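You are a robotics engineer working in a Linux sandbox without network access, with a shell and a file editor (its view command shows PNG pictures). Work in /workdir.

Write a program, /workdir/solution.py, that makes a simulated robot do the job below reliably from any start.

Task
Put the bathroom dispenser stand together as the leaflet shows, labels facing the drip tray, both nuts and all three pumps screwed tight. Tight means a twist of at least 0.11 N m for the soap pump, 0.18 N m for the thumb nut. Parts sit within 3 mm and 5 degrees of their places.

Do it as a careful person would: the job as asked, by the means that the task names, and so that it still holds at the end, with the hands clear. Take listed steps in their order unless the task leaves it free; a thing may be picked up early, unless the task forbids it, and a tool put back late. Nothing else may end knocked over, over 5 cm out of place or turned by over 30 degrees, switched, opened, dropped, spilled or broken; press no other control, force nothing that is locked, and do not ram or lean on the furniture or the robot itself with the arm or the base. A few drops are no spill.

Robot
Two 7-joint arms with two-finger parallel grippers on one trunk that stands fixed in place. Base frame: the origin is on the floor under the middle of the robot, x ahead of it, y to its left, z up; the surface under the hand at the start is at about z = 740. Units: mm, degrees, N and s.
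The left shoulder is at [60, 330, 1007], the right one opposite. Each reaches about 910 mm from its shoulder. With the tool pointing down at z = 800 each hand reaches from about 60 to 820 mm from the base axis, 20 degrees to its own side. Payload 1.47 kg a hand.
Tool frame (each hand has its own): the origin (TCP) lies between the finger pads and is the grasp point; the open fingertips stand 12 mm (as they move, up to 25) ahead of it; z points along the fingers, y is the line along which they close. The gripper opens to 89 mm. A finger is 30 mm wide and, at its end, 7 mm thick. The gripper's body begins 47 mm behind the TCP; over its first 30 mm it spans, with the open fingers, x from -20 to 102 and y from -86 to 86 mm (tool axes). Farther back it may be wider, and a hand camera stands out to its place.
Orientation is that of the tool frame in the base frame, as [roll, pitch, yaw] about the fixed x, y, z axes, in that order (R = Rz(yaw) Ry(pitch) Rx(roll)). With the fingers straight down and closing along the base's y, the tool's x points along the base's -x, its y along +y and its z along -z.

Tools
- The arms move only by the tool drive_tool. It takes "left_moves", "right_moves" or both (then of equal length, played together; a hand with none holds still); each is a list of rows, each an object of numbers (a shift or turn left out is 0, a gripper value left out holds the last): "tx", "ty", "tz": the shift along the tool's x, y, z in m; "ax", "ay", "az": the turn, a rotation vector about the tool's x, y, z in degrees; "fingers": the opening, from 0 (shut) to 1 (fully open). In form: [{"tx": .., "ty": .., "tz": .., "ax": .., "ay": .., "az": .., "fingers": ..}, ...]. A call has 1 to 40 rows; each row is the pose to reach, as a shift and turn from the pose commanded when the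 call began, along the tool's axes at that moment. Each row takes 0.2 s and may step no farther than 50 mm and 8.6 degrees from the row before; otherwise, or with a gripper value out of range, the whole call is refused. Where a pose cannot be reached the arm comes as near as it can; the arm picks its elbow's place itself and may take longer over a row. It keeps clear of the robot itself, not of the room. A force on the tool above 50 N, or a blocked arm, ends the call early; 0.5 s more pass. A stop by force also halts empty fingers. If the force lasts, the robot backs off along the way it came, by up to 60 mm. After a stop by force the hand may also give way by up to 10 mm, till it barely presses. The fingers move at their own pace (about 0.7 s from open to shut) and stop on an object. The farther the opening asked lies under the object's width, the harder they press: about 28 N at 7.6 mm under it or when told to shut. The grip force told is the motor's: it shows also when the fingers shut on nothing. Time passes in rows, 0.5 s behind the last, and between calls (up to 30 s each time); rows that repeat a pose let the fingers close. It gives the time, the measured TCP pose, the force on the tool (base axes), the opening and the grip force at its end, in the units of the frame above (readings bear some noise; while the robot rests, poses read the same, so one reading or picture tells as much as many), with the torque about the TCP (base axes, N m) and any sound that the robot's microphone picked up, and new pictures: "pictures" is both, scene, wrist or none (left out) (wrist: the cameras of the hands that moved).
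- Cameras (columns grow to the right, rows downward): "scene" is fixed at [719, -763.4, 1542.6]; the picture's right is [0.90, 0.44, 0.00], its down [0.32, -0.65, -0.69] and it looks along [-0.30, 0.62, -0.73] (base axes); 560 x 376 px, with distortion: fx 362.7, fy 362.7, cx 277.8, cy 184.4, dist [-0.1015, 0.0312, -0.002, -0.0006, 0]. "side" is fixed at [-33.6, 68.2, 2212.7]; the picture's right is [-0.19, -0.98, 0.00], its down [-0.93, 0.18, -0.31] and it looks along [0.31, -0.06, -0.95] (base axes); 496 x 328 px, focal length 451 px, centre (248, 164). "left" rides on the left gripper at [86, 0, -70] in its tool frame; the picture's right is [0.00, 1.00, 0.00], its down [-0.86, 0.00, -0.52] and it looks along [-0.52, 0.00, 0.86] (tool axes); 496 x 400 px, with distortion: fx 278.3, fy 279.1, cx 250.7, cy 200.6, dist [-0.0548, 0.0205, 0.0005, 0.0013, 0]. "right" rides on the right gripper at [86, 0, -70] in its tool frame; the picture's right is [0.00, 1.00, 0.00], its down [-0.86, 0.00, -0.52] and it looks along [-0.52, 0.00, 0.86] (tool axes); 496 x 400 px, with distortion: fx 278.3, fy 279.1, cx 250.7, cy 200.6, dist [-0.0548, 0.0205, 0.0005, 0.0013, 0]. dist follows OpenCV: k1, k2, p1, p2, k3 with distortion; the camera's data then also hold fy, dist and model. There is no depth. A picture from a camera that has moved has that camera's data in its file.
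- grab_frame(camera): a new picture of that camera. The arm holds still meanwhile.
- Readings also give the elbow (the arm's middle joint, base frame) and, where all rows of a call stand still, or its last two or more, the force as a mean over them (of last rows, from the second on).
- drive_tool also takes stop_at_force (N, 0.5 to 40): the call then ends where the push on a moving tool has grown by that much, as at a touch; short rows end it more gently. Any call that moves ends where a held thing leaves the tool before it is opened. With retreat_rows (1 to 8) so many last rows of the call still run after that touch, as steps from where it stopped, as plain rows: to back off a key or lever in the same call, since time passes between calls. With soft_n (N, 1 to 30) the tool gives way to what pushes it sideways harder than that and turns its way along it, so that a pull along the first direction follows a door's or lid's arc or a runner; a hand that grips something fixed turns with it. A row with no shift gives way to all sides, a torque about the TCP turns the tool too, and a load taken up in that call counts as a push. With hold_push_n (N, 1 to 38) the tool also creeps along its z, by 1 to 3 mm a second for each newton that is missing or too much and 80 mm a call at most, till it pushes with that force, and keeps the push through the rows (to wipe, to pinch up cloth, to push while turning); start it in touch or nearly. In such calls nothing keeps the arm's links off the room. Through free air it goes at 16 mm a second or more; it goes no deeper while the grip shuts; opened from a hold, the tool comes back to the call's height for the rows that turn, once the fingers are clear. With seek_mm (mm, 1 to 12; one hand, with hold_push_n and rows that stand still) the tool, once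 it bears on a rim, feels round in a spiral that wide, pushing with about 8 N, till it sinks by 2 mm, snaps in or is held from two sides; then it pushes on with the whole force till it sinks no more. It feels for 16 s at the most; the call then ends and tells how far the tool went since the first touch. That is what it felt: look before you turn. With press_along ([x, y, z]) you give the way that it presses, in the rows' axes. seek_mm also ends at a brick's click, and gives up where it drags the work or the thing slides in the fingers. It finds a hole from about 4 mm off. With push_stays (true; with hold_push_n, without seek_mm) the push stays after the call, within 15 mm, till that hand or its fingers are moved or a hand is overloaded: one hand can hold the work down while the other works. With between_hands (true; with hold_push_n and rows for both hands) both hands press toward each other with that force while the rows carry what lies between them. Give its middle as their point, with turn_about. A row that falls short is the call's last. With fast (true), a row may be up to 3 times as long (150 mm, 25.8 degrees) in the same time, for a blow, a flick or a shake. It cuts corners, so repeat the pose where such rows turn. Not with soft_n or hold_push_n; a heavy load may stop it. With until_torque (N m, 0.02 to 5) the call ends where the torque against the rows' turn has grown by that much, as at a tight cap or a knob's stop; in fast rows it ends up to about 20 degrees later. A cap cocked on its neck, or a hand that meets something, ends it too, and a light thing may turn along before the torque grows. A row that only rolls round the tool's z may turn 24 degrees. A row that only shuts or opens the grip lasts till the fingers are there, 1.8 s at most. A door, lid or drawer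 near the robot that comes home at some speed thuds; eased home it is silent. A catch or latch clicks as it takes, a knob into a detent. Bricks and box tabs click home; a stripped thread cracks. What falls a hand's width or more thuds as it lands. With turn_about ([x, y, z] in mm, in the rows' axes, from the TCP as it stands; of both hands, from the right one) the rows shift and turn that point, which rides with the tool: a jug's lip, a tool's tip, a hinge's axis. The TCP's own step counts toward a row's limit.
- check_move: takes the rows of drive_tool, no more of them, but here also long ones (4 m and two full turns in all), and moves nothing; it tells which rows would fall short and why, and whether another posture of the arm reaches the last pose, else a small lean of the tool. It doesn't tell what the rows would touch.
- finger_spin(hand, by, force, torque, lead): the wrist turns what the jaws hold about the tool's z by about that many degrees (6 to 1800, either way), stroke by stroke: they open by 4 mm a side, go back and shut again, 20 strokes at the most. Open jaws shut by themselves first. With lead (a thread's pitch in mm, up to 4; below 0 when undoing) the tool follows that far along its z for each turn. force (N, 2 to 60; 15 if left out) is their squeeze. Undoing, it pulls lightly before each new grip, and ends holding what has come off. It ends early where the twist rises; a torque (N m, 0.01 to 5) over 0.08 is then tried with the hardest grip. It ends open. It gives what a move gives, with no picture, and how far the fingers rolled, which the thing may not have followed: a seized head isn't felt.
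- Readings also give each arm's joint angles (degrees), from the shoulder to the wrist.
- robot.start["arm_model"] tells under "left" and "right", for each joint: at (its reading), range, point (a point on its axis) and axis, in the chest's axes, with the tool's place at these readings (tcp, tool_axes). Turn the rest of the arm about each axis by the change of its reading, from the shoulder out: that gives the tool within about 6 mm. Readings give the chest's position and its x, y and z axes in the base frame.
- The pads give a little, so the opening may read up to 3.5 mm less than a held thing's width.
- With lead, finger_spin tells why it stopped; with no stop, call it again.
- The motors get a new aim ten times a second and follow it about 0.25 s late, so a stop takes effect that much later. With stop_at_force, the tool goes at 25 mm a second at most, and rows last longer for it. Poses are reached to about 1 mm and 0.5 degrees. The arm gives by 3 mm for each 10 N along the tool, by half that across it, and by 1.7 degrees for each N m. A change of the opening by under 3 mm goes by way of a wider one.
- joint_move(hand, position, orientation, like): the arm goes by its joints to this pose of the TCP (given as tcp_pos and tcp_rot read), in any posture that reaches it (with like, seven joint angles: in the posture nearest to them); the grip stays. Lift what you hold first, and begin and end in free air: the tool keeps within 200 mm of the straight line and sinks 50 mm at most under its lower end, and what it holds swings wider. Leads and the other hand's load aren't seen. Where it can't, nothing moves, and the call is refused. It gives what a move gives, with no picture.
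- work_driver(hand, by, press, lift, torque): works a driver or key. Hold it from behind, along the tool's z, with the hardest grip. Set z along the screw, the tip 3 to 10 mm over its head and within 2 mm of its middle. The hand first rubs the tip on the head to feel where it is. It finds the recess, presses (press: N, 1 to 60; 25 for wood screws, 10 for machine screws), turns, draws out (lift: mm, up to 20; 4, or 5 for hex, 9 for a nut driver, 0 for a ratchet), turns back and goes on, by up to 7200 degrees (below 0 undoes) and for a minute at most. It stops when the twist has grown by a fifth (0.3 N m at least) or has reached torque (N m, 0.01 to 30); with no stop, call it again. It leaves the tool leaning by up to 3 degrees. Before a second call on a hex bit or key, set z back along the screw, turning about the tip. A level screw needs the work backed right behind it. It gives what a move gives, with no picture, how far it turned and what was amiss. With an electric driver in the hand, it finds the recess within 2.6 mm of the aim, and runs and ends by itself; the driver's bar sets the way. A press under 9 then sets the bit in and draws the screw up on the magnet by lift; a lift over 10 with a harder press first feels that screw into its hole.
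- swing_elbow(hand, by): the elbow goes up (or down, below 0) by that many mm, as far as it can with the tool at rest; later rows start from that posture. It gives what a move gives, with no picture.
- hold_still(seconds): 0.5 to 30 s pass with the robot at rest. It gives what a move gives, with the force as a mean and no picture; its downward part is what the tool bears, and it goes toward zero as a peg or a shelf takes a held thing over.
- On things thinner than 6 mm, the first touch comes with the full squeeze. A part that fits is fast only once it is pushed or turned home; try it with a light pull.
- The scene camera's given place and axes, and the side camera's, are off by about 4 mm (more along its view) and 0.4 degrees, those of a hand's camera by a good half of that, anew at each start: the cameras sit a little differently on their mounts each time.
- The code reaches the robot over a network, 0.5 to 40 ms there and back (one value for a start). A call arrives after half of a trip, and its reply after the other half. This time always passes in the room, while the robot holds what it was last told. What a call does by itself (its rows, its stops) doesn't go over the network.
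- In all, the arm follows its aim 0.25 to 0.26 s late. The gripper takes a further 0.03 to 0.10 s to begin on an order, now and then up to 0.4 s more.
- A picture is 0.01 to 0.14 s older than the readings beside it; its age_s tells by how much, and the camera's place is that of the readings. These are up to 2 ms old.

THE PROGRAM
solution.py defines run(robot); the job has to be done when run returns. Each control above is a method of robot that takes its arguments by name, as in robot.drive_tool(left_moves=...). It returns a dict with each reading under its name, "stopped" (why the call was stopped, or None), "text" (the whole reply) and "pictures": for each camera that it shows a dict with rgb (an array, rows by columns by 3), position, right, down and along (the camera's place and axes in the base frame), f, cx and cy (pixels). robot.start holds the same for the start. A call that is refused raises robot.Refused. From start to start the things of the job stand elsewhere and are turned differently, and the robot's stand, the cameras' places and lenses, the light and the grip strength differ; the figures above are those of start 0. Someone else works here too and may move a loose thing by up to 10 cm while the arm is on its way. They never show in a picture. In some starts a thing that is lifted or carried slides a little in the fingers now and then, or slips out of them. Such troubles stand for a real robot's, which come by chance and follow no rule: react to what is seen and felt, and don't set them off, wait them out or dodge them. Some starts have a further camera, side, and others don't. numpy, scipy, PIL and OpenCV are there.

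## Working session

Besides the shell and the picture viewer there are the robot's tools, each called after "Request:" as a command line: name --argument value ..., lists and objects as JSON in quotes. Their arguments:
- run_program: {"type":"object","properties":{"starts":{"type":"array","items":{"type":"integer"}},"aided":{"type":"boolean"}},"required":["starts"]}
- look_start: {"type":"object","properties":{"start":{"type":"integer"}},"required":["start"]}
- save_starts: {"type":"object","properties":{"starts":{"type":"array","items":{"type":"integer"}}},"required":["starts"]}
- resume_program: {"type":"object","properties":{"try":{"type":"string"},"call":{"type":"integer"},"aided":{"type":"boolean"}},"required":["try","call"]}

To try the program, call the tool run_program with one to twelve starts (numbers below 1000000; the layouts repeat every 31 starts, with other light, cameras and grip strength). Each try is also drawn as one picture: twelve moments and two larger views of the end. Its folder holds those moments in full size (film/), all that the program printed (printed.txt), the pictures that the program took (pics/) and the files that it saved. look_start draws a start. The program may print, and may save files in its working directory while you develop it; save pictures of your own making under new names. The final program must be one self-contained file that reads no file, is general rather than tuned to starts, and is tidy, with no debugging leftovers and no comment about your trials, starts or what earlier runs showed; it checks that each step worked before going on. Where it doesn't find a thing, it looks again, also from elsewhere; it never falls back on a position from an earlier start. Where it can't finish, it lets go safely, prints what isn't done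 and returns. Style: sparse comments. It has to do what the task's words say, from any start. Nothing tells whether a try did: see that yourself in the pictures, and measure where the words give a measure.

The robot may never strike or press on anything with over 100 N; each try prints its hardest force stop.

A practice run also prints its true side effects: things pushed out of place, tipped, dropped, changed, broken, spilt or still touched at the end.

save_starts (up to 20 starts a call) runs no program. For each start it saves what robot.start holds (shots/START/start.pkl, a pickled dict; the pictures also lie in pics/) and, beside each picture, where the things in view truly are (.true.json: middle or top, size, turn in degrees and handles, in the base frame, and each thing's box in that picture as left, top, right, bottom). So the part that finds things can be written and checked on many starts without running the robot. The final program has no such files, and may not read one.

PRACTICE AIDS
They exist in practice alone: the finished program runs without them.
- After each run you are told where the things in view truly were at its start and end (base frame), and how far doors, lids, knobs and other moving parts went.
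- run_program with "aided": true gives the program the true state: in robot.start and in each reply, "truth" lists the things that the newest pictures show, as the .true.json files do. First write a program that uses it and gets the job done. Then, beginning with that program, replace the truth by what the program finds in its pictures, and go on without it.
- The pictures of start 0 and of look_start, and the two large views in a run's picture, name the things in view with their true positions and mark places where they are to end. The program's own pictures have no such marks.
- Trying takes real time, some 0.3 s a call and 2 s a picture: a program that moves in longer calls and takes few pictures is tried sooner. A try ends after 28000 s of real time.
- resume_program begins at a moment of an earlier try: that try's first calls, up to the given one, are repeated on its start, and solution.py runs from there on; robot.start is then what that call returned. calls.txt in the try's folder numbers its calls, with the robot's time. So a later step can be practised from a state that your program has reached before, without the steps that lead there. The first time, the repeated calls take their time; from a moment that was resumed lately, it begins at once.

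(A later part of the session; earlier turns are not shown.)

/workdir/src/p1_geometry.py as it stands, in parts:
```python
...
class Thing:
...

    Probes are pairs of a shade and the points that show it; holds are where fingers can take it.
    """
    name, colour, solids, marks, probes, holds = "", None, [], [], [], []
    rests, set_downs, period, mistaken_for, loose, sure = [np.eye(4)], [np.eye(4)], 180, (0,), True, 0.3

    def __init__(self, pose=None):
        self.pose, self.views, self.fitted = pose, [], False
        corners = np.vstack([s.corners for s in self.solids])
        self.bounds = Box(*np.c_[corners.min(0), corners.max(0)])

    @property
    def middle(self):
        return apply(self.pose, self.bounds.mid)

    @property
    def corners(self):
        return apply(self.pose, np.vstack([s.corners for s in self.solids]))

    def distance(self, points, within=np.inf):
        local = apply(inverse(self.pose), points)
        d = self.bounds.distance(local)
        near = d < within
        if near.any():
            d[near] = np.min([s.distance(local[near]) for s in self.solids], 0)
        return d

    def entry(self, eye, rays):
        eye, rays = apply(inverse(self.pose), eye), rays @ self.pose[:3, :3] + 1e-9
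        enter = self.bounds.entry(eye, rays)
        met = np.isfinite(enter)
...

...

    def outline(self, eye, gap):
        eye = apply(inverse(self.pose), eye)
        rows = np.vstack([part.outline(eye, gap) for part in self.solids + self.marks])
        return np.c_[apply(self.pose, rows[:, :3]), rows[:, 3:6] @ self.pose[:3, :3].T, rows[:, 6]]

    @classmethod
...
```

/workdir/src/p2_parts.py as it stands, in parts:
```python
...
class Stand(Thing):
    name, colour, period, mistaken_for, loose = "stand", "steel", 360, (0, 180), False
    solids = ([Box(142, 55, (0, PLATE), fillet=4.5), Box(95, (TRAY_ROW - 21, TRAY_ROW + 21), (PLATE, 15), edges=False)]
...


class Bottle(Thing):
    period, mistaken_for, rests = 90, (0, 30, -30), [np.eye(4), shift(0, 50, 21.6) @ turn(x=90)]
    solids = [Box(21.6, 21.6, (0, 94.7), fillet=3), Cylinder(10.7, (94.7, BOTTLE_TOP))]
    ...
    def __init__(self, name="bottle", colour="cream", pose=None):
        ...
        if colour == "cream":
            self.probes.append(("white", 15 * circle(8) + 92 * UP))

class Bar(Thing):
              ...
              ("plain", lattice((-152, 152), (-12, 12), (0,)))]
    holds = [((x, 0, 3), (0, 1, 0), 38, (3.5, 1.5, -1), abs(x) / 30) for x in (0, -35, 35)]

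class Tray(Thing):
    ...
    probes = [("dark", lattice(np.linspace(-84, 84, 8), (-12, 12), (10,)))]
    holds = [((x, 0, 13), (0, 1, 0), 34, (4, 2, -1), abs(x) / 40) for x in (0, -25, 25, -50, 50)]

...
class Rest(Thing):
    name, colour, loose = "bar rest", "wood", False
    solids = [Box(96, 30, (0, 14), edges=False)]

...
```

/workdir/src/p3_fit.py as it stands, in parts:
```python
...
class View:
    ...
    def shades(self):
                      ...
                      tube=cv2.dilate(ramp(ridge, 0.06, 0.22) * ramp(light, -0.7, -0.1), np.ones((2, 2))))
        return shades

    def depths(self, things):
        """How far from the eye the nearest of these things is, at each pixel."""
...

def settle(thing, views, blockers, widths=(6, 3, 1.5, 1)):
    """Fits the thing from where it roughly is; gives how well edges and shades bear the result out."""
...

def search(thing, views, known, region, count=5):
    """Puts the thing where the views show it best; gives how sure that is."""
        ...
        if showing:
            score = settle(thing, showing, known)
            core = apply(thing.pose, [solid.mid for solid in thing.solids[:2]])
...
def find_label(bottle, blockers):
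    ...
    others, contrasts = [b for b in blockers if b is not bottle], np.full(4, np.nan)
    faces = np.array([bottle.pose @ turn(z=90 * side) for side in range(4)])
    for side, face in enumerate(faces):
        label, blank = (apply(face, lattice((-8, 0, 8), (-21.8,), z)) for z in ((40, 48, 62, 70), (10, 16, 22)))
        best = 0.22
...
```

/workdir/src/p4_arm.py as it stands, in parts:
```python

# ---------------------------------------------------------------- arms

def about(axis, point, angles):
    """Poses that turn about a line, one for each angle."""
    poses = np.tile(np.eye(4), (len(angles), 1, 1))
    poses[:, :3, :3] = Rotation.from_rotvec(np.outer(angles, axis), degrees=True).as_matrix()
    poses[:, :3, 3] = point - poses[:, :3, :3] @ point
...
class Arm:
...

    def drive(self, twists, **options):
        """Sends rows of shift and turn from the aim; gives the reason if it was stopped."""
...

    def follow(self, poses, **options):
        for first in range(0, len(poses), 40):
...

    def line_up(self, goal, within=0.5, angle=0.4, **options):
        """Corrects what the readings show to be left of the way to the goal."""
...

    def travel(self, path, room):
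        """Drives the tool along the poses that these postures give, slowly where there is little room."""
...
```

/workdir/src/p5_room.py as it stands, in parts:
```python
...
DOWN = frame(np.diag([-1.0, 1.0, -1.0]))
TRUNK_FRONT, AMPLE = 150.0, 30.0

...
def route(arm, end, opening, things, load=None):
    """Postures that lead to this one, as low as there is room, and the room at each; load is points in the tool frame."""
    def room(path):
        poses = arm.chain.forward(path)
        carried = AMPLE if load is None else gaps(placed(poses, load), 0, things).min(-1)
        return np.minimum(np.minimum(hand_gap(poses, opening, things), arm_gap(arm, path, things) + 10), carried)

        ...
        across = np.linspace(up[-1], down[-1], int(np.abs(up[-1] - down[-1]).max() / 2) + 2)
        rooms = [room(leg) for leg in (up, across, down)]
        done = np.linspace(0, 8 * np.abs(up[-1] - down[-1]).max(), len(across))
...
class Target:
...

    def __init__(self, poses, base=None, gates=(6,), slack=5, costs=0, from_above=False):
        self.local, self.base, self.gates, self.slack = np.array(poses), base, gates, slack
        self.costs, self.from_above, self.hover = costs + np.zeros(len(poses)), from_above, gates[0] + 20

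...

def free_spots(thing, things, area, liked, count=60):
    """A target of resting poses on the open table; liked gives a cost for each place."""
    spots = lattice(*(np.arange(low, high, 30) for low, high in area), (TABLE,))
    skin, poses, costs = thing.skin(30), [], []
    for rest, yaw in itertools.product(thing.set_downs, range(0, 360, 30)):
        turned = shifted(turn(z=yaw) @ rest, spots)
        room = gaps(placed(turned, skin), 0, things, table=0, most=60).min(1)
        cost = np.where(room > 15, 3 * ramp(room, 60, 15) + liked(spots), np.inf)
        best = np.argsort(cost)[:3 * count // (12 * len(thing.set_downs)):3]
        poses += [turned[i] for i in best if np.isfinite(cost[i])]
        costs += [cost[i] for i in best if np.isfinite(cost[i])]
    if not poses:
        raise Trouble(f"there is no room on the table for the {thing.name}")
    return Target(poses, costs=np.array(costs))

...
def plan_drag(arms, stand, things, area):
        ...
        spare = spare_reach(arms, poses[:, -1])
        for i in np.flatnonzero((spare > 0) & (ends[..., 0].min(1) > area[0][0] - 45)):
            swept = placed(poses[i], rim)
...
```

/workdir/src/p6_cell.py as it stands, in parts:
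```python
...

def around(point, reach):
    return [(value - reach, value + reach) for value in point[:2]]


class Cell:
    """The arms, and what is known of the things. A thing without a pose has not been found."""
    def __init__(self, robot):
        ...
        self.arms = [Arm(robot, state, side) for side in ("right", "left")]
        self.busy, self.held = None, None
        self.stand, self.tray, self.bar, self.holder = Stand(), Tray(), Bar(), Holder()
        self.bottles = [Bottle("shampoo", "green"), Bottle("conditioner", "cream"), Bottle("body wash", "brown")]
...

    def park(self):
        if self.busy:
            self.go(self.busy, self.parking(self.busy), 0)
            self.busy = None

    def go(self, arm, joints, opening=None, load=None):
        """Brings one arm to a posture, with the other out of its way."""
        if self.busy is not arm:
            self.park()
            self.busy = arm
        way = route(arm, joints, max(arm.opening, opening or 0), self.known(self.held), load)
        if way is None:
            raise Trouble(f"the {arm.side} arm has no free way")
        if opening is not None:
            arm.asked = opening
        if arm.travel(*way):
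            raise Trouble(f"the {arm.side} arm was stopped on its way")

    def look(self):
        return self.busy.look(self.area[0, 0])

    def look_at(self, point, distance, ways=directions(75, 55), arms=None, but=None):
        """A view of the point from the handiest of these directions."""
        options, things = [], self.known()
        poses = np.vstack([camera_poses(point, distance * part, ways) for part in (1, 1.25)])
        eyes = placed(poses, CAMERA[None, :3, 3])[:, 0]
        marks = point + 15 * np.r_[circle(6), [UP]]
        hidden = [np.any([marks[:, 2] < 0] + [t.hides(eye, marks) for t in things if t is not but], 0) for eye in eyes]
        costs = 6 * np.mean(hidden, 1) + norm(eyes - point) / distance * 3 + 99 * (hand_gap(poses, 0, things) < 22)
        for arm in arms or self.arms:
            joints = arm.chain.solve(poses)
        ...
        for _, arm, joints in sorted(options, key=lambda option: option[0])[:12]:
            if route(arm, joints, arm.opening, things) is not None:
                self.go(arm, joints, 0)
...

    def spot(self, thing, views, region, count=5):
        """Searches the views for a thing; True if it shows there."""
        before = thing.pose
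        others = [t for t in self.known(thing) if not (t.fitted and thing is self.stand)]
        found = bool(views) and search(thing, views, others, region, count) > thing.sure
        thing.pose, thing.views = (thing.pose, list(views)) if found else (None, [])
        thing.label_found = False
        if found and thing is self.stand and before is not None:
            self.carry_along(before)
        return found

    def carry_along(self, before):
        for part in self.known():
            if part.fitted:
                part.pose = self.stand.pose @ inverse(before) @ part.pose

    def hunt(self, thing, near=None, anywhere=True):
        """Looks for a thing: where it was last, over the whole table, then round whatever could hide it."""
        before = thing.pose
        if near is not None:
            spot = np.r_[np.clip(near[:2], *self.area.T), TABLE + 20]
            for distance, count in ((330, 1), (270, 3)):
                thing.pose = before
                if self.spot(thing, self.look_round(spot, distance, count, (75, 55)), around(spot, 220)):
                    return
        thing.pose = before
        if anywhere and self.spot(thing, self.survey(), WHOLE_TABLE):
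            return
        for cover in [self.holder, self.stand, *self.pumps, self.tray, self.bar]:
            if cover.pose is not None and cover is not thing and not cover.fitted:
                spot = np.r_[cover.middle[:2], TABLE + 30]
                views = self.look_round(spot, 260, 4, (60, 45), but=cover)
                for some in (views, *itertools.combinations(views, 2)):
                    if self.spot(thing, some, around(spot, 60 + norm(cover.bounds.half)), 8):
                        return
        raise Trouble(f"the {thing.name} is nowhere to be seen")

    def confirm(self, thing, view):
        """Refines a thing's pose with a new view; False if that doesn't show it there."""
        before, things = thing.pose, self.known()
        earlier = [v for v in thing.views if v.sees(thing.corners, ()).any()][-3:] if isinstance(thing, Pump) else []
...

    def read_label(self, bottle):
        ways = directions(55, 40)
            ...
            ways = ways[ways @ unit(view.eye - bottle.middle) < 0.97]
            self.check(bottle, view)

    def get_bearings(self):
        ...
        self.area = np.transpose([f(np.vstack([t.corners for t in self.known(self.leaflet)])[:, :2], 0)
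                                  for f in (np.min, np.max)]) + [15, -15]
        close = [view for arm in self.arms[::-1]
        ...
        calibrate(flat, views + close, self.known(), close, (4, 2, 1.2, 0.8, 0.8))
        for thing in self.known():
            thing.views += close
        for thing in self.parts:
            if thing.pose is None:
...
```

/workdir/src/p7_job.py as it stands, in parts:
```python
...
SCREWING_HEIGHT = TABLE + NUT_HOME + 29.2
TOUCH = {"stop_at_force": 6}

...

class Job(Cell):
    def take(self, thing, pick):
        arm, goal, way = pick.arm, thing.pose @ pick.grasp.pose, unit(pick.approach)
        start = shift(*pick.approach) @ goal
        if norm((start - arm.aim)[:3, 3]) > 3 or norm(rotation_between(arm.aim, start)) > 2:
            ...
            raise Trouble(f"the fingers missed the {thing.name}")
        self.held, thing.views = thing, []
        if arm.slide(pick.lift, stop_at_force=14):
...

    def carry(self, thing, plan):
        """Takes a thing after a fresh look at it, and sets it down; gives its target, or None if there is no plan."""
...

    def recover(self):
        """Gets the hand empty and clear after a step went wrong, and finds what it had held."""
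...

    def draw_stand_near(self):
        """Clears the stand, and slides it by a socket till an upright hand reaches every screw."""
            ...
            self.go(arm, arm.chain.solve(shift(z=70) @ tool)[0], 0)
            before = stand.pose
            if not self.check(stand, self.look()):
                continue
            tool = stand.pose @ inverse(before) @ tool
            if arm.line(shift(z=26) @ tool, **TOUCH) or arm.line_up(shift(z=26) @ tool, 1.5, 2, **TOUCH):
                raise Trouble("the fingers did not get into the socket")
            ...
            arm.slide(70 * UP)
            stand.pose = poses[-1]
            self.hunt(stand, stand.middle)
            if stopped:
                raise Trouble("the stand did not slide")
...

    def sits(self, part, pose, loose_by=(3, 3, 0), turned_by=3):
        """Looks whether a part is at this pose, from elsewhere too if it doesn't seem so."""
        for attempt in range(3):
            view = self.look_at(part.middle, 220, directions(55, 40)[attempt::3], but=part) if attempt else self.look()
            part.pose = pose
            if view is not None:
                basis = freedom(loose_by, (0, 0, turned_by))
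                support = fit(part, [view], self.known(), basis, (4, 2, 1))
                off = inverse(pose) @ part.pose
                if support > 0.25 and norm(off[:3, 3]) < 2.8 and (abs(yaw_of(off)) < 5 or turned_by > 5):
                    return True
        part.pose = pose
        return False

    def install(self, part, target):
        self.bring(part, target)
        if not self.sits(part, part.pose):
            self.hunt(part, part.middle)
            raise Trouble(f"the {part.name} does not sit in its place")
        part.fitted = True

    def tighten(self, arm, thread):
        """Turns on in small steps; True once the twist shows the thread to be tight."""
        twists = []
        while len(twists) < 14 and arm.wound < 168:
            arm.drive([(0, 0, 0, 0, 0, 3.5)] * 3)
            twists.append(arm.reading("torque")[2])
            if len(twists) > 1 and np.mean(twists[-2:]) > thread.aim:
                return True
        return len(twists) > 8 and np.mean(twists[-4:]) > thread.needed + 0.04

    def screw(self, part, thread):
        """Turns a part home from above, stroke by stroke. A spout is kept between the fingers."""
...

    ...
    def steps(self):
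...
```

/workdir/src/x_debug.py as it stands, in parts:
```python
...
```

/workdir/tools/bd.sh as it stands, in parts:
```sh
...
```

```bash
cd /workdir; mkdir -p old; cp -r src old/src_024; python3 - <<'EOF'
import re
def sub(f,a,b,n=1):
    s=open(f).read(); assert s.count(a)>=1,(f,a); open(f,'w').write(s.replace(a,b) if n==0 else s.replace(a,b,n))
f='src/p1_geometry.py'
sub(f,'''    Probes are pairs of a shade and the points that show it; holds are where fingers can take it.
    """
    name, colour, solids, marks, probes, holds = "", None, [], [], [], []
    rests, set_downs, period, mistaken_for, loose, sure = [np.eye(4)], [np.eye(4)], 180, (0,), True, 0.3

    def __init__(self, pose=None):
        self.pose, self.views, self.fitted = pose, [], False
        corners = np.vstack([s.corners for s in self.solids])
        self.bounds = Box(*np.c_[corners.min(0), corners.max(0)])
''','''    Probes are pairs of a shade and the points that show it; holds are where fingers can take it.
    It moves along with its base, which is a hand or the stand; the stand's riders add to its outline.
    """
    name, colour, solids, marks, probes, holds = "", None, [], [], [], []
    rests, set_downs, mistaken_for, period, loose, sure = [np.eye(4)], [np.eye(4)], [], 180, True, 0.3

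    def __init__(self, pose=None):
        self.base, self.local, self.riders, self.views = None, pose, [], []
        corners = np.vstack([s.corners for s in self.solids])
        self.bounds = Box(*np.c_[corners.min(0), corners.max(0)])

    @property
    def pose(self):
        if self.base is None:
            return self.local
        return None if self.base.pose is None else self.base.pose @ self.local

    @pose.setter
    def pose(self, pose):
        self.local = pose if self.base is None else inverse(self.base.pose) @ pose

    def attach(self, base):
        pose, self.base = self.pose, base
        self.pose = pose

    @property
    def fitted(self):
        return isinstance(self.base, Thing)
''')
sub(f,'''        eye = apply(inverse(self.pose), eye)
        rows = np.vstack([part.outline(eye, gap) for part in self.solids + self.marks])
        return np.c_[apply(self.pose, rows[:, :3]), rows[:, 3:6] @ self.pose[:3, :3].T, rows[:, 6]]
''','''        pose = self.pose
        rows = np.vstack([part.outline(apply(inverse(pose), eye), gap) for part in self.solids + self.marks])
        rows = np.c_[apply(pose, rows[:, :3]), rows[:, 3:6] @ pose[:3, :3].T, rows[:, 6]]
        return np.vstack([rows] + [rider.outline(eye, gap) for rider in self.riders])
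''')
f='src/p2_parts.py'
sub(f,'''"stand", "steel", 360, (0, 180), False''','''"stand", "steel", 360, [turn(z=180)], False''')
sub(f,'''90, (0, 30, -30), [np''','''90, [turn(z=30), turn(z=-30)], [np''')
sub(f,'''            self.probes.append(("white", 15 * circle(8) + 92 * UP))''','''            self.probes += [("white", 15 * circle(8) + 92 * UP), ("not cream", 42 * circle(8) + 92 * UP)]''')
sub(f,'''    holds = [((x, 0, 3), (0, 1, 0), 38, (3.5, 1.5, -1), abs(x) / 30) for x in (0, -35, 35)]''','''    mistaken_for = [shift(x) for x in (-12, 12)]
    holds = [((x, 0, 3), (0, 1, 0), 38, (4, 2), abs(x) / 30) for x in (0, -35, 35)]''')
sub(f,'''    holds = [((x, 0, 13), (0, 1, 0), 34, (4, 2, -1), abs(x) / 40) for x in (0, -25, 25, -50, 50)]''','''    mistaken_for = [shift(x) for x in (-20, -10, 10, 20)]
    holds = [((x, 0, 13), (0, 1, 0), 34, (5, 3), abs(x) / 40) for x in (0, -25, 25, -50, 50)]''')
sub(f,'''    solids = [Box(96, 30, (0, 14), edges=False)]''','''    solids = [Box(84, 8, (0, 6), edges=False)] + [Box((x - 6, x + 6), 30, (0, 14), edges=False) for x in (-90, 90)]''')
f='src/p3_fit.py'
sub(f,'''        return shades

''','''        shades["not cream"] = 1 - shades["cream"] * shades["white"]
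        return shades

''')
s=open(f).read()
a=s.index('def settle('); b=s.index('def search(')
s=s[:a]+'''def spout_turns(pump, views, blockers):
    """The two turns of a pump about its axis that put the spout on something dark."""
    poses = [pump.pose @ turn(z=roll) for roll in range(0, 360, 15)]
    tips = np.array([apply(pose, lattice((0,), (-22, -28, -32), (95,))) for pose in poses])
    dark = sum(sample(view.shades["dark"] * view.free, view.project(tips)).sum(1) for view in views)
    room = [tips[..., 2] - TABLE] + [other.distance(tips) for other in blockers if other is not pump]
    dark = (dark + 0.1) * (np.min(room, (0, 2)) > -3)
    dark = dark * (dark >= ndimage.maximum_filter1d(dark, 5, mode="wrap"))
    return [poses[i] for i in np.argsort(-dark)[:2]]


def settle(thing, views, blockers):
    """Fits the thing from where it roughly is; gives how well edges and shades bear the result out."""
    if isinstance(thing, Pump):
        variants, basis = spout_turns(thing, views, blockers), TUMBLED
    else:
        variants = [thing.pose] + [thing.pose @ move for move in thing.mistaken_for if thing.pose[2, 2] > 0.9]
        basis = FLAT
    support = best_fit(thing, variants, views, blockers, basis, (6, 3, 1.5, 1))
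    return support * np.sqrt(shade_support(thing, views, blockers))


'''+s[b:]
s=s.replace("score = settle(thing, showing, known)","score = settle(thing, showing, known + thing.riders)")
s=s.replace("for z in ((40, 48, 62, 70), (10, 16, 22)))","for z in ((40, 48, 62, 70), blank_heights))")
s=s.replace('''    faces = np.array([bottle.pose @ turn(z=90 * side) for side in range(4)])
''','''    faces = np.array([bottle.pose @ turn(z=90 * side) for side in range(4)])
    blank_heights = (85, 87, 89) if bottle.fitted else (10, 16, 22)
''')
open(f,'w').write(s)
EOF
cat > /tmp/t1.py <<'EOF'
exec(open('/workdir/tools/dev.py').read())
def things2(L):
    T=[Leaflet(),Holder(),Rest(),Stand(),Bar(),Tray(),Bottle("shampoo","green"),Bottle("conditioner","cream"),Bottle("body wash","brown"),Pump(),Pump(),Pump(),Nut(),Nut()]
    for t,p in zip(T,L['poses']): t.pose=p[1]
    for t,p in zip(T,L['poses']):
        if p[2]: t.attach(T[3]); T[3].riders.append(t)
    return T
rng=np.random.default_rng(0)
for run in ('024_start13','024_start29','024_start0'):
    for n,L in looks(run).items():
        if L['held'] is None or L['held'] is False: continue
        T=things2(L); v=viewof(L); S=T[3]; tr=[u for u in L['truth'] if 'stand' in u['name']]
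        if not tr or S.pose is None: continue
        P=tpose(tr[0]); S.pose=P; h=T[L['held']]
        out=[]
        for d in (0,0,10,30,60,100):
            a=rng.uniform(0,6.3); S.pose=shift(d*np.cos(a),d*np.sin(a))@P
            if len(out): fit(S,[v],known(T),freedom((1.5,1.5,0),(0,0,.5)),(2,1))
            s=EdgeMatch(S,v,known(T),2).support(); out.append(f'{s.mean() if len(s) else 0:.2f}({len(s)})')
        print(run[-2:],n,h.name[:9],*out)
EOF
python3 /tmp/t1.py
```

```text
13 41 drip tray 0.40(354) 0.59(353) 0.23(362) 0.09(328) 0.13(211) 0.02(137)
13 60 drip tray 0.48(205) 0.47(284) 0.27(315) 0.14(188) 0.23(183) 0.18(205)
13 73 drip tray 0.45(235) 0.61(220) 0.13(214) 0.14(207) 0.23(165) 0.05(219)
13 88 drip tray 0.51(215) 0.64(216) 0.16(236) 0.20(288) 0.15(216) 0.12(245)
13 107 drip tray 0.08(55) 0.90(58) 0.59(52) 0.73(43) 0.01(44) 0.05(33)
13 131 drip tray 0.24(355) 0.40(355) 0.37(361) 0.10(367) 0.09(373) 0.09(336)
13 147 drip tray 0.49(211) 0.59(208) 0.10(229) 0.15(245) 0.25(250) 0.02(135)
13 190 shampoo 0.35(706) 0.40(702) 0.14(694) 0.10(631) 0.12(595) 0.14(282)
13 214 condition 0.30(849) 0.40(841) 0.11(892) 0.07(828) 0.07(668) 0.08(622)
13 237 body wash 0.27(822) 0.40(820) 0.12(838) 0.15(781) 0.13(498) 0.13(362)
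13 281 lock bar 0.23(831) 0.31(836) 0.25(840) 0.24(853) 0.08(635) 0.07(667)
13 302 lock bar 0.45(210) 0.75(214) 0.22(260) 0.72(197) 0.10(175) 0.02(443)
13 323 thumb nut 0.30(393) 0.52(380) 0.50(377) 0.18(222) 0.19(240) 0.12(697)
13 328 thumb nut 0.43(340) 0.64(333) 0.30(348) 0.26(234) 0.41(146) 0.08(600)
13 398 thumb nut 0.42(185) 0.65(184) 0.14(212) 0.13(279) 0.16(74) 0.03(607)
13 418 thumb nut 0.51(732) 0.55(734) 0.33(713) 0.17(679) 0.17(528) 0.19(404)
13 492 soap pump 0.42(57) 0.59(57) 0.13(63) 0.15(94) 0.00(0) 0.00(0)
13 494 soap pump 0.12(55) 0.65(49) 0.19(111) 0.25(86) 0.11(273) 0.00(0)
13 523 soap pump 0.41(49) 0.56(50) 0.38(45) 0.09(42) 0.25(108) 0.15(140)
13 525 soap pump 0.19(172) 0.41(173) 0.86(91) 0.37(136) 0.00(0) 0.91(31)
13 547 soap pump 0.30(44) 0.59(48) 0.16(59) 0.15(25) 0.00(0) 0.00(0)
29 41 drip tray 0.47(316) 0.59(317) 0.19(355) 0.39(333) 0.26(437) 0.16(300)
29 52 drip tray 0.46(341) 0.58(314) 0.44(314) 0.14(261) 0.06(206) 0.05(205)
29 69 drip tray 0.50(204) 0.68(205) 0.50(281) 0.08(240) 0.10(174) 0.09(196)
29 77 drip tray 0.52(199) 0.68(198) 0.20(217) 0.08(198) 0.20(275) 0.35(204)
29 89 drip tray 0.24(18) 0.72(19) 0.62(16) 0.09(33) 0.41(25) 0.23(15)
29 116 drip tray 0.47(310) 0.59(307) 0.19(339) 0.08(336) 0.18(534) 0.07(336)
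29 133 drip tray 0.59(257) 0.60(254) 0.45(237) 0.20(338) 0.44(323) 0.11(163)
29 145 drip tray 0.55(234) 0.66(202) 0.42(299) 0.12(215) 0.07(276) 0.37(303)
29 166 drip tray 0.58(330) 0.60(329) 0.44(292) 0.07(187) 0.33(205) 0.20(248)
29 193 shampoo 0.21(701) 0.30(682) 0.12(768) 0.12(551) 0.18(432) 0.08(623)
t0 88 drip tray 0.42(379) 0.57(349) 0.39(316) 0.16(343) 0.23(540) 0.22(255)
t0 98 drip tray 0.46(234) 0.65(235) 0.27(232) 0.17(204) 0.08(313) 0.14(119)
t0 129 shampoo 0.37(805) 0.47(806) 0.28(793) 0.11(908) 0.22(592) 0.17(436)
t0 154 condition 0.32(789) 0.44(787) 0.22(782) 0.15(736) 0.12(661) 0.11(754)
t0 173 condition 0.42(713) 0.53(706) 0.24(706) 0.09(756) 0.17(518) 0.14(373)
t0 187 condition 0.37(722) 0.50(716) 0.17(739) 0.14(754) 0.07(766) 0.14(338)
t0 211 body wash 0.36(879) 0.55(883) 0.17(846) 0.11(968) 0.11(1171) 0.30(304)
```

```bash
cd /workdir; python3 - <<'EOF'
def sub(f,a,b):
    s=open(f).read(); assert s.count(a)==1,(f,a,s.count(a)); open(f,'w').write(s.replace(a,b))
def between(f,a,b,new):
    s=open(f).read(); i=s.index(a); j=s.index(b,i) if b else len(s); open(f,'w').write(s[:i]+new+s[j:])
f='src/p4_arm.py'
sub(f,'''# ---------------------------------------------------------------- arms

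''','''# ---------------------------------------------------------------- arms

FELL_SHORT = "the hand fell short"


''')
between(f,'    def drive(self','    def follow(','''    def send(self, twists, **options):
        rows = [dict(zip(("tx", "ty", "tz", "ax", "ay", "az"), (twist / np.repeat([1000, 1], 3)).tolist()),
                     fingers=float(np.clip(self.asked / OPEN, 0, 1))) for twist in np.array(twists, float)]
        return self.call("drive_tool", **{f"{self.side}_moves": rows}, **options)["stopped"]

    @property
    def lag(self):
        """How far the hand is from its aim, beyond what the force on it explains."""
        return norm((self.aim - self.pose)[:3, 3]) - 0.3 * norm(self.reading("ft_force"))

    def drive(self, twists, **options):
        """Sends rows of shift and turn from the aim; gives the reason if it was stopped."""
        stopped = self.send(twists, **options)
        self.aim = self.aim @ shift(*twists[-1][:3]) @ turn(*twists[-1][3:])
        if not stopped and "hold_push_n" not in options and self.lag > 4:
            stopped = self.send([np.zeros(6)])
        if not stopped and "hold_push_n" not in options:
            stopped = FELL_SHORT if self.lag > 15 or norm(rotation_between(self.aim, self.pose)) > 8 else None
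        if stopped or "hold_push_n" in options or self.lag > 4:
            self.aim = self.pose
        return stopped

''')
between(f,'    def line_up(','    def travel(','''    def line_up(self, goal, within=0.6, angle=0.4, **options):
        """Corrects what the readings show to be left of the way to the goal. Small moves overshoot."""
        for attempt in range(5):
            offset, askew = (goal - self.pose)[:3, 3], rotation_between(self.pose, goal)
            askew *= norm(askew) > angle and attempt < 2
            if norm(offset * [1, 1, 0.3]) < within and not askew.any():
                break
            offset *= np.interp(norm(offset), (1.5, 3), (0.7, 1))
            stopped = self.line(nudged(self.aim, np.r_[offset, askew]), **options)
            if stopped or norm(self.reading("ft_force")[:2]) > 4:
                return stopped
        return None

    def raise_elbow(self):
        if abs(self.joints[2]) > 35:
            self.call("swing_elbow", hand=self.side, by=300)

''')
f='src/p5_room.py'
sub(f,'''TRUNK_FRONT, AMPLE = 150.0, 30.0''','''TRUNK_FRONT, AMPLE, SAG = 150.0, 30.0, 25.0''')
sub(f,'''    def room(path):
        poses = arm.chain.forward(path)
        carried = AMPLE if load is None else gaps(placed(poses, load), 0, things).min(-1)
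''','''    def room(path, sag=0):
        poses = arm.chain.forward(path)
        carried = AMPLE if load is None else gaps(placed(poses, load) - sag * UP, 0, things).min(-1)
''')
sub(f,'''        rooms = [room(leg) for leg in (up, across, down)]''','''        rooms = [room(up), room(across, SAG), room(down)]''')
sub(f,'''gates=(6,), slack=5, costs=0''','''gates=(), slack=4, costs=0''')
sub(f,'''from_above, gates[0] + 20''','''from_above, max((15, *gates)) + 28''')
between(f,'def free_spots(','    if not poses:','''def free_spots(thing, things, area, liked, count=60):
    """A target of resting poses on the open table; liked gives a cost for each place."""
    spots = lattice(*(np.arange(low, high, 30) for low, high in area), (TABLE,))
    skin, poses, costs = thing.skin(30), [], []
    for rest, yaw in itertools.product(thing.set_downs, range(0, 360, 30)):
        turned = shifted(turn(z=yaw) @ rest, spots)
        points = placed(turned, skin)
        room = gaps(points, 0, things, table=0, most=60).min(1)
        inside = np.all((points[..., :2] > area[:, 0]) & (points[..., :2] < area[:, 1]), (1, 2))
        cost = np.where(inside & (room > 15), 3 * ramp(room, 60, 15) + liked(spots), np.inf)
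        best = np.argsort(cost)[:3 * count // (12 * len(thing.set_downs)):3]
        poses += [turned[i] for i in best if np.isfinite(cost[i])]
        costs += [cost[i] for i in best if np.isfinite(cost[i])]
''')
sub(f,'area[0][0] - 45','area[0, 0] - 30')

f='src/p6_cell.py'
sub(f,'''        self.busy, self.held = None, None
''','''        self.busy, self.held, self.stand_measured = None, None, False
''')
between(f,'    def park(self):','    def look(self)','''    def park(self):
        if self.busy:
            arm = self.busy
            self.go(arm, self.parking(arm), 0)
            self.busy = None
            if np.abs(arm.joints - self.parking(arm)).max() > 40:
                arm.jump(self.parking(arm))

    def go(self, arm, joints, opening=None):
        """Brings one arm to a posture, with the other out of its way."""
        if self.busy is not arm:
            self.park()
            self.busy = arm
        things, load = self.known(self.held), self.held and apply(self.held.local, self.held.skin(10))
        if opening is not None and hand_gap(arm.pose, opening, things) > 5:
            arm.asked = opening
        for _ in range(3):
            arm.raise_elbow()
            way = route(arm, joints, arm.opening if self.held else arm.asked, things, load)
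            if way is None:
                raise Trouble(f"the {arm.side} arm has no free way")
            stopped = arm.travel(*way)
            if stopped != FELL_SHORT:
                break
        if stopped:
            raise Trouble(f"the {arm.side} arm was stopped on its way")
        if opening not in (None, arm.asked):
            arm.grip(opening)

''')
sub(f,'if route(arm, joints, arm.opening, things) is not None:','if route(arm, joints, arm.asked, things) is not None:')
between(f,'    def spot(','    def read_label(','''    def spot(self, thing, views, region, count=5):
        """Searches the views for a thing; True if it shows there."""
        found = bool(views) and search(thing, views, self.known(thing, *thing.riders), region, count) > thing.sure
        thing.pose, thing.views = (thing.pose, list(views)) if found else (None, [])
        thing.label_found = False
        return found

    def around(self, point, reach, beyond):
        """The region about a point, as far as it is on the table."""
        limits = self.area + [-beyond, beyond]
        return np.clip(point[:2, None] + [-reach, reach], limits[:, :1], limits[:, 1:])

    def hunt(self, thing, near=None, anywhere=True):
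        """Looks for a thing: where it was last, over the whole table, then round whatever could hide it."""
        before = thing.pose
        if near is not None:
            spot = np.r_[np.clip(near[:2], *self.area.T), TABLE + 20]
            for distance, count, beyond in ((330, 1, 0), (270, 3, 90)):
                views = self.look_round(spot, distance, count, (75, 55))
                if self.spot(thing, views, self.around(spot, 220, beyond)):
                    return
                thing.pose = before
        if anywhere and self.spot(thing, self.survey(), WHOLE_TABLE):
            return
        for cover in [self.holder, self.stand, *self.pumps, self.tray, self.bar]:
            if cover.pose is not None and cover is not thing and not cover.fitted:
                spot = np.r_[cover.middle[:2], TABLE + 30]
                views = self.look_round(spot, 260, 4, (60, 45), but=cover)
                for some in (views, *itertools.combinations(views, 2)):
                    if self.spot(thing, some, self.around(spot, 60 + norm(cover.bounds.half), 50), 8):
                        return
        raise Trouble(f"the {thing.name} is nowhere to be seen")

    def confirm(self, thing, view):
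        """Refines a thing's pose with a new view; False if that doesn't show it there."""
        before, things = thing.pose, self.known()
        earlier = [v for v in thing.views if v.sees(thing.corners, ()).any()][-3:] if isinstance(thing, Pump) else []
        settle(thing, earlier + [view], things)
        if edge_support(thing, [view], things) * np.sqrt(shade_support(thing, [view], things)) < 0.7 * thing.sure:
            thing.pose = before
            return False
        thing.views = thing.views[-8:] + [view]
        if norm(rotation_between(before, thing.pose)) > 25:
            thing.label_found = False
        return True

    def check(self, thing, view):
        """Makes sure of a thing and its loose neighbours; False if it took further looking."""
        lost = [] if self.confirm(thing, view) else [thing]
        for other in self.known(thing):
            near = other.loose and not other.fitted and other.distance(thing.corners).min() < 70
            if near and view.sees(other.corners, self.known(other)).mean() > 0.7 and not self.confirm(other, view):
                lost.append(other)
        for other in lost:
            self.hunt(other, other.middle)
        return not lost

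    def check_stand(self, view):
        """A single view can't place the stand well, but it can tell that the stand has been moved."""
        pose, things = self.stand.pose, self.known()
        fit(self.stand, [view], things, freedom((1.5, 1.5, 0), (0, 0, 0.5)), (2, 1))
        support = EdgeMatch(self.stand, view, things, 2).support()
        self.stand.pose = pose
        if (support.sum() + 15) / (len(support) + 30) < 0.26:
            self.stand_measured = False
            raise Trouble("the stand is not where it was")

    def measure_stand(self):
        stand = self.stand
        for _ in range(3):
            if stand.pose is None:
                self.hunt(stand)
            before, views = stand.pose, self.look_round(stand.middle - 35 * UP, 250, 4, (70, 50), but=stand)
            if views and fit(stand, views, self.known(), FLAT, (8, 4, 2, 1.2, 0.8)) > 0.36:
                self.stand_measured = True
                return
            if not self.spot(stand, views, self.around(before[:3, 3], 150, 50)):
                stand.pose = before
                self.hunt(stand, stand.middle)
        raise Trouble("the stand doesn't show well")

''')
sub(f,'''def around(point, reach):
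    return [(value - reach, value + reach) for value in point[:2]]


''','')
sub(f,'''            self.check(bottle, view)
''','''            if bottle.fitted:
                bottle.views.append(view)
            else:
                self.check(bottle, view)
''')
sub(f,'''for f in (np.min, np.max)]) + [15, -15]''','''for f in (np.min, np.max)])''')
sub(f,'''        for thing in self.known():
            thing.views += close
''','''        self.stand_measured = True
        for thing in self.known():
            thing.views += close
''')

f='src/p7_job.py'
between(f,'        self.held, thing.views = thing, []','    def carry(','''        thing.attach(arm)
        self.held, self.taken_from, thing.views = thing, thing.pose, []
        stopped, slipped = arm.slide(pick.lift, stop_at_force=14), abs(arm.opening - pick.grasp.width) > 4.5
        if stopped or slipped:
            if arm.opening > 2.5:
                arm.line(goal, **TOUCH)
            self.let_go(self.taken_from, pick.grasp.width + APPROACH_GAP, pick.approach)
            self.hunt(thing, thing.middle)
            raise Trouble(f"the {thing.name} " + ("slipped" if slipped else "did not come free"))

    def let_go(self, pose, opening, retreat):
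        self.held.attach(None)
        self.held.pose, self.held = pose, None
        self.busy.grip(opening)
        self.busy.slide(retreat)

    def in_hand(self, grasp, view):
        """Finds how the held thing sits in the fingers, in which it may have sunk or tilted; False if it doesn't show."""
        thing, tool, things = self.held, self.busy.pose, self.known()
        basis, sink = freedom((5, 0.15, 4), (0.3, 5, 0.3), tool[:3, :3]), -tool[2, :3] * [1, 0, 1]
        results = []
        for tilts in ((0,), (-12, 12, -25, 25)):
            for far, tilt in itertools.product((0, 8, 16, 26, 36, 46), tilts):
                thing.local = shift(*far * sink) @ turn(y=tilt) @ inverse(grasp.pose)
                if thing.bounds.distance(inverse(thing.local)[:3, 3] + 15 * thing.local[2, :3]) < 12:
                    support = fit(thing, [view], things, basis, (6, 3, 1.5, 1))
                    moved = norm((thing.local - inverse(grasp.pose))[:3, 3])
                    results.append((support - 0.05 * ramp(moved, 3, 12), thing.local))
            support, thing.local = max(results, key=lambda result: result[0])
            if support > 0.45:
                break
        if support < 0.22:
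            thing.local = inverse(grasp.pose)
        return support >= 0.22

    def lower(self, place, feel):
        """Lowers the held thing till it touches; False if that isn't at the height of its place."""
        arm, target = self.busy, place.target
        goal = target.poses[place.index] @ inverse(self.held.local)
        for height in target.gates:
            gate = shift(z=height) @ goal
            touched = arm.line(gate, **TOUCH) or arm.line_up(gate, **TOUCH)
            if touched:
                break
        else:
            touched = arm.slide(((goal - arm.pose)[2, 3] - 7) * UP, step=4, **TOUCH)
        if feel and (arm.pose - goal)[2, 3] > target.slack and arm.opening > 2.5:
            arm.drive([np.zeros(6)] * 2, hold_push_n=9, seek_mm=4, press_along=(-arm.pose[2, :3]).tolist())
        return target.base is None or touched and (arm.pose - goal)[2, 3] < target.slack

    def put(self, thing, grasp, place):
        arm, target = self.busy, place.target
        self.go(arm, place.joints)
        for attempt in range(4):
            if arm.opening < 2.5 or target.base and abs(arm.opening - grasp.width) > 4.5:
                raise Trouble(f"the {thing.name} slipped")
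            view = self.look()
            if not self.in_hand(grasp, view) and target.base:
                raise Trouble(f"the {thing.name} doesn't show in the hand")
            if target.base:
                self.check_stand(view)
            hover = shift(z=target.hover) @ target.poses[place.index] @ inverse(thing.local)
            if norm((hover - arm.aim)[:3, 3]) > 3 or norm(rotation_between(arm.aim, hover)) > 1:
                arm.line(hover, step=8)
            if self.lower(place, attempt > 0) and arm.opening > 2.5:
                self.let_go(target.poses[place.index], max(grasp.width, arm.opening) + RELEASE_GAP, place.retreat)
                return
            arm.line(hover)
        self.stand_measured = False
        raise Trouble(f"the {thing.name} does not go home")

''')
between(f,'    def recover(self):','    def draw_stand_near(','''    def set_aside(self):
        """Puts what the hand holds on the table, or else back where it was."""
        arm, thing = self.busy, self.held
        self.in_hand(Grasp(inverse(thing.local), arm.opening, 0), self.look())
        grasp, things = Grasp(inverse(thing.local), max(arm.opening, thing.holds[0][2]), 0), self.known(thing)
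        for target in (self.spots(thing), Target([self.taken_from])):
            for _, index in pairings([(arm, grasp, arm.joints, 0)], target, things):
                place = plan_place(arm, thing, grasp, target, index, things)
                if place:
                    return self.put(thing, grasp, place)
        raise Trouble(f"the {thing.name} cannot be set down")

    def recover(self):
        """After a step went wrong: empties the hand, and finds what it had held and the stand."""
        arm, thing = self.busy, self.held
        if thing:
            if arm.opening > 2.5:
                self.set_aside()
            else:
                self.let_go(None, 0, max(0, TABLE + 160 - arm.pose[2, 3]) * UP)
            self.hunt(thing, arm.pose[:3, 3])
        if not self.stand_measured and self.stand.views:
            self.measure_stand()

    def insist(self, step, *arguments):
        """True once the step has worked."""
        for _ in range(6):
            try:
                self.recover()
                step(*arguments)
                return True
            except Trouble as trouble:
                print(trouble)
        return False

    def finish(self):
        """Leaves the hands empty and clear."""
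        with contextlib.suppress(Trouble):
            if self.held:
                self.set_aside()
        with contextlib.suppress(Trouble):
            if self.held:
                self.busy.slide(-300 * UP, **TOUCH)
                self.let_go(self.held.pose, self.busy.opening + APPROACH_GAP, -70 * self.busy.pose[:3, 2] + 30 * UP)
            self.park()

''')
between(f,'            before = stand.pose\n','            if arm.line(shift(z=26)','''            self.check_stand(self.look())
''')
sub(f,'''            stand.pose = poses[-1]
            self.hunt(stand, stand.middle)
            if stopped:''','''            stand.pose, self.stand_measured = poses[0 if stopped else -1], False
            self.measure_stand()
            if stopped:''')
between(f,'    def sits(','    def tighten(','''    def sits(self, part, pose, loose_by=(3, 3, 0), turned_by=3):
        """Looks whether a part is at this pose, from elsewhere too if it doesn't seem so."""
        for attempt in range(3):
            view = self.look_at(part.middle, 220, directions(55, 40)[attempt::3], but=part) if attempt else self.look()
            part.pose = pose
            if view is not None:
                things, pump = self.known(), isinstance(part, Pump)
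                variants = [pose] + (spout_turns(part, [view], things) if pump else [])
                support = best_fit(part, variants, [view], things, freedom(loose_by, (0, 0, turned_by)), (4, 2, 1))
                off = inverse(pose) @ part.pose
                if support > 0.25 and norm(off[:3, 3]) < 2.8 and (abs(yaw_of(off)) < 5 or turned_by > 5):
                    part.views = [view]
                    return True
        part.pose = pose
        return False

    def fix(self, part):
        part.attach(self.stand)
        self.stand.riders.append(part)

    def install(self, part, target):
        self.bring(part, target)
        pose = part.pose
        if not self.sits(part, pose):
            self.stand_measured = False
            self.hunt(part, part.middle)
            raise Trouble(f"the {part.name} does not sit in its place")
        self.fix(part)
        if isinstance(part, Bottle):
            part.label_found = False
            self.read_label(part)
            if angle_between(part.pose[:3, 1], pose[:3, 1]) > 45:
                part.attach(None)
                self.stand.riders.remove(part)
                raise Trouble(f"the label of the {part.name} faces the wrong way")

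''')
between(f,'        for stroke in range(12):','    def fasten(','''        yaw = None
        for _ in range(14):
            start = (spout + STROKE) % 180 - STROKE if thread.lift else -STROKE
            goal = centre @ turn(z=start)
            if yaw is None:
                self.go(arm, np.r_[middle[:6], sense * start], thread.opening)
            else:
                arm.roll(start - yaw)
            from_above = thread.lift or yaw is None
            if from_above and arm.line(shift(z=4) @ goal, **TOUCH) or arm.line_up(goal, 1, 1.5, **TOUCH):
                arm.slide(60 * UP)
                raise Trouble(f"the fingers did not get round the {part.name}")
            if abs(arm.grip(0) - thread.width) > 4.5:
                arm.grip(thread.opening)
                arm.slide(60 * UP)
                raise Trouble(f"the fingers missed the {part.name}")
            tight = arm.roll(STROKE - start, hold_push_n=4, until_torque=0.13) and self.tighten(arm, thread)
            turned = (signed_angle(goal[:3, 0], arm.pose[:3, 0], -UP) + 15) % 360 - 15
            yaw, spout, part.pose = start + turned, spout + turned, part.pose @ turn(z=-turned)
            arm.grip(thread.opening)
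            if tight and thread.lift:
                # The bottle has turned along within its play, and is turned back to the middle of it.
                arm.grip(0)
                arm.roll(-3.5)
                arm.grip(thread.opening)
            if tight or thread.lift:
                arm.slide((60 if tight else thread.lift) * UP)
            if tight:
                return
        arm.slide(60 * UP)
        raise Trouble(f"the {part.name} does not get tight")

''')
sub(f,'''        part.fitted = True

    def steps''','''        self.fix(part)

    def steps''')
sub(f,'TOUCH = {"stop_at_force": 6}','TOUCH, STROKE = {"stop_at_force": 6}, 145')
sub(f,'stand, (16, 12, 8), 6)','stand, (16, 11), 8)')
sub(f,'stand, (24, 21, 18), 3)','stand, (25, 22), 3)')
sub(f,'stand, (24, 21, 18, 15), 4)','stand, (25, 22, 19), 4)')
sub(f,'stand, (6, 3.5), 2.5','stand, (6, 4), 2.5')
between(f,'def run(robot):',None,'''def run(robot):
    job = Job(robot)
    steps = list(job.steps())
    while steps and job.insist(*steps[0][1:]):
        steps.pop(0)
    job.finish()
    if steps:
        print("Not done:", ", ".join(step[0] for step in steps))
''')
sub(f,'''        thing.attach(arm)
        self.held, self.taken_from, thing.views = thing, thing.pose, []
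''','''        self.held, self.taken_from, thing.views = thing, thing.pose, []
        thing.attach(arm)
''')
sub(f,'class Job(Cell):\n','class Job(Cell):\n    taken_from = None\n\n')

f='tools/mock.py'
sub(f,'calibrate=lambda *a,**k:None','calibrate=lambda *a,**k:None\nCell.check_stand=lambda *a:None\nspout_turns=lambda *a:[]\nJob.in_hand=lambda *a:True')
sub(f,"            if 'until_torque' in o:","            if o.get('stop_at_force')==6 and s.shut and s.lowering and r is (left_moves or right_moves)[-1] and len(left_moves or right_moves)>1 and norm(d[:3,3])<4.1: s.st['stopped']='touch'\n            if 'until_torque' in o:")
sub(f,"width=0;shut=False","width=0;shut=False;lowering=True")
f='src/x_debug.py'
sub(f,"sits get_bearings'","sits get_bearings measure_stand set_aside'")
sub(f,"'take put screw lower tighten hunt bring recover install","'take put screw lower tighten hunt bring install")
sub(f,"'in_hand confirm spot plan_step'","'in_hand confirm spot plan_step check_stand'")
sub(f,"in('confirm','in_hand','sits','spot','put')","in('confirm','sits','spot','put','measure_stand')")
sub(f,"_log('=',name,_show(r),*[_show(x) for x in a[:1] if isinstance(x,Thing)]","_log('=',name,_show(r),*[_show(x) for x in (a[:1] if name!='in_hand' else [self.held]) if isinstance(x,Thing)],(self.held.local-inverse(a[0].pose))[:3,3] if name=='in_hand' else ''")
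sub(f,"name in('fit',)","name in('fit','best_fit')")
EOF
tools/bd.sh; (python3 tools/mock.py 29 0 13 > /tmp/m1.txt 2>&1 &) ; python3 tools/mock.py 3 6; sleep 20; cat /tmp/m1.txt
```

```text
3 cpu45 t740 c345 p57 tray:r0 sham:l0 cond:l0 wash:l0 bar:l0 nut:l0 nut:r15* nut:r0 pump:l67w4*>67 pump:l42>60 pump:l27>75 pump:r15>75
6 cpu22 t707 c335 p53 tray:r0 sham:l0 cond:l0 wash:l0 bar:l0 nut:r0 nut:l0 pump:r32>75 pump:r30>60 pump:r21*>21 pump:l27>75
/tmp/_lib.py:883: UserWarning: Gimbal lock detected. Setting third angle to zero since it is not possible to uniquely determine all angles.
  reply = getattr(self.robot, name)(**arguments)
29 cpu35 t693 c327 p51 tray:r0 sham:r0 cond:l0 wash:l0 bar:l0 nut:r0 nut:r0 pump:r30>60 pump:l27>75 pump:r22>90
0 cpu26 t690 c331 p50 tray:r0 sham:r0 cond:r0 wash:r0 bar:l0 nut:r0 nut:r0 pump:r27>75 pump:r12>90 pump:r12>90
13 cpu23 t731 c352 p58 tray:r0 sham:l0 cond:l0 wash:l15 bar:l0 nut:l0 nut:r30* nut:r0 pump:r22>90 pump:r12*>12 pump:r17>90 pump:r29>75
```

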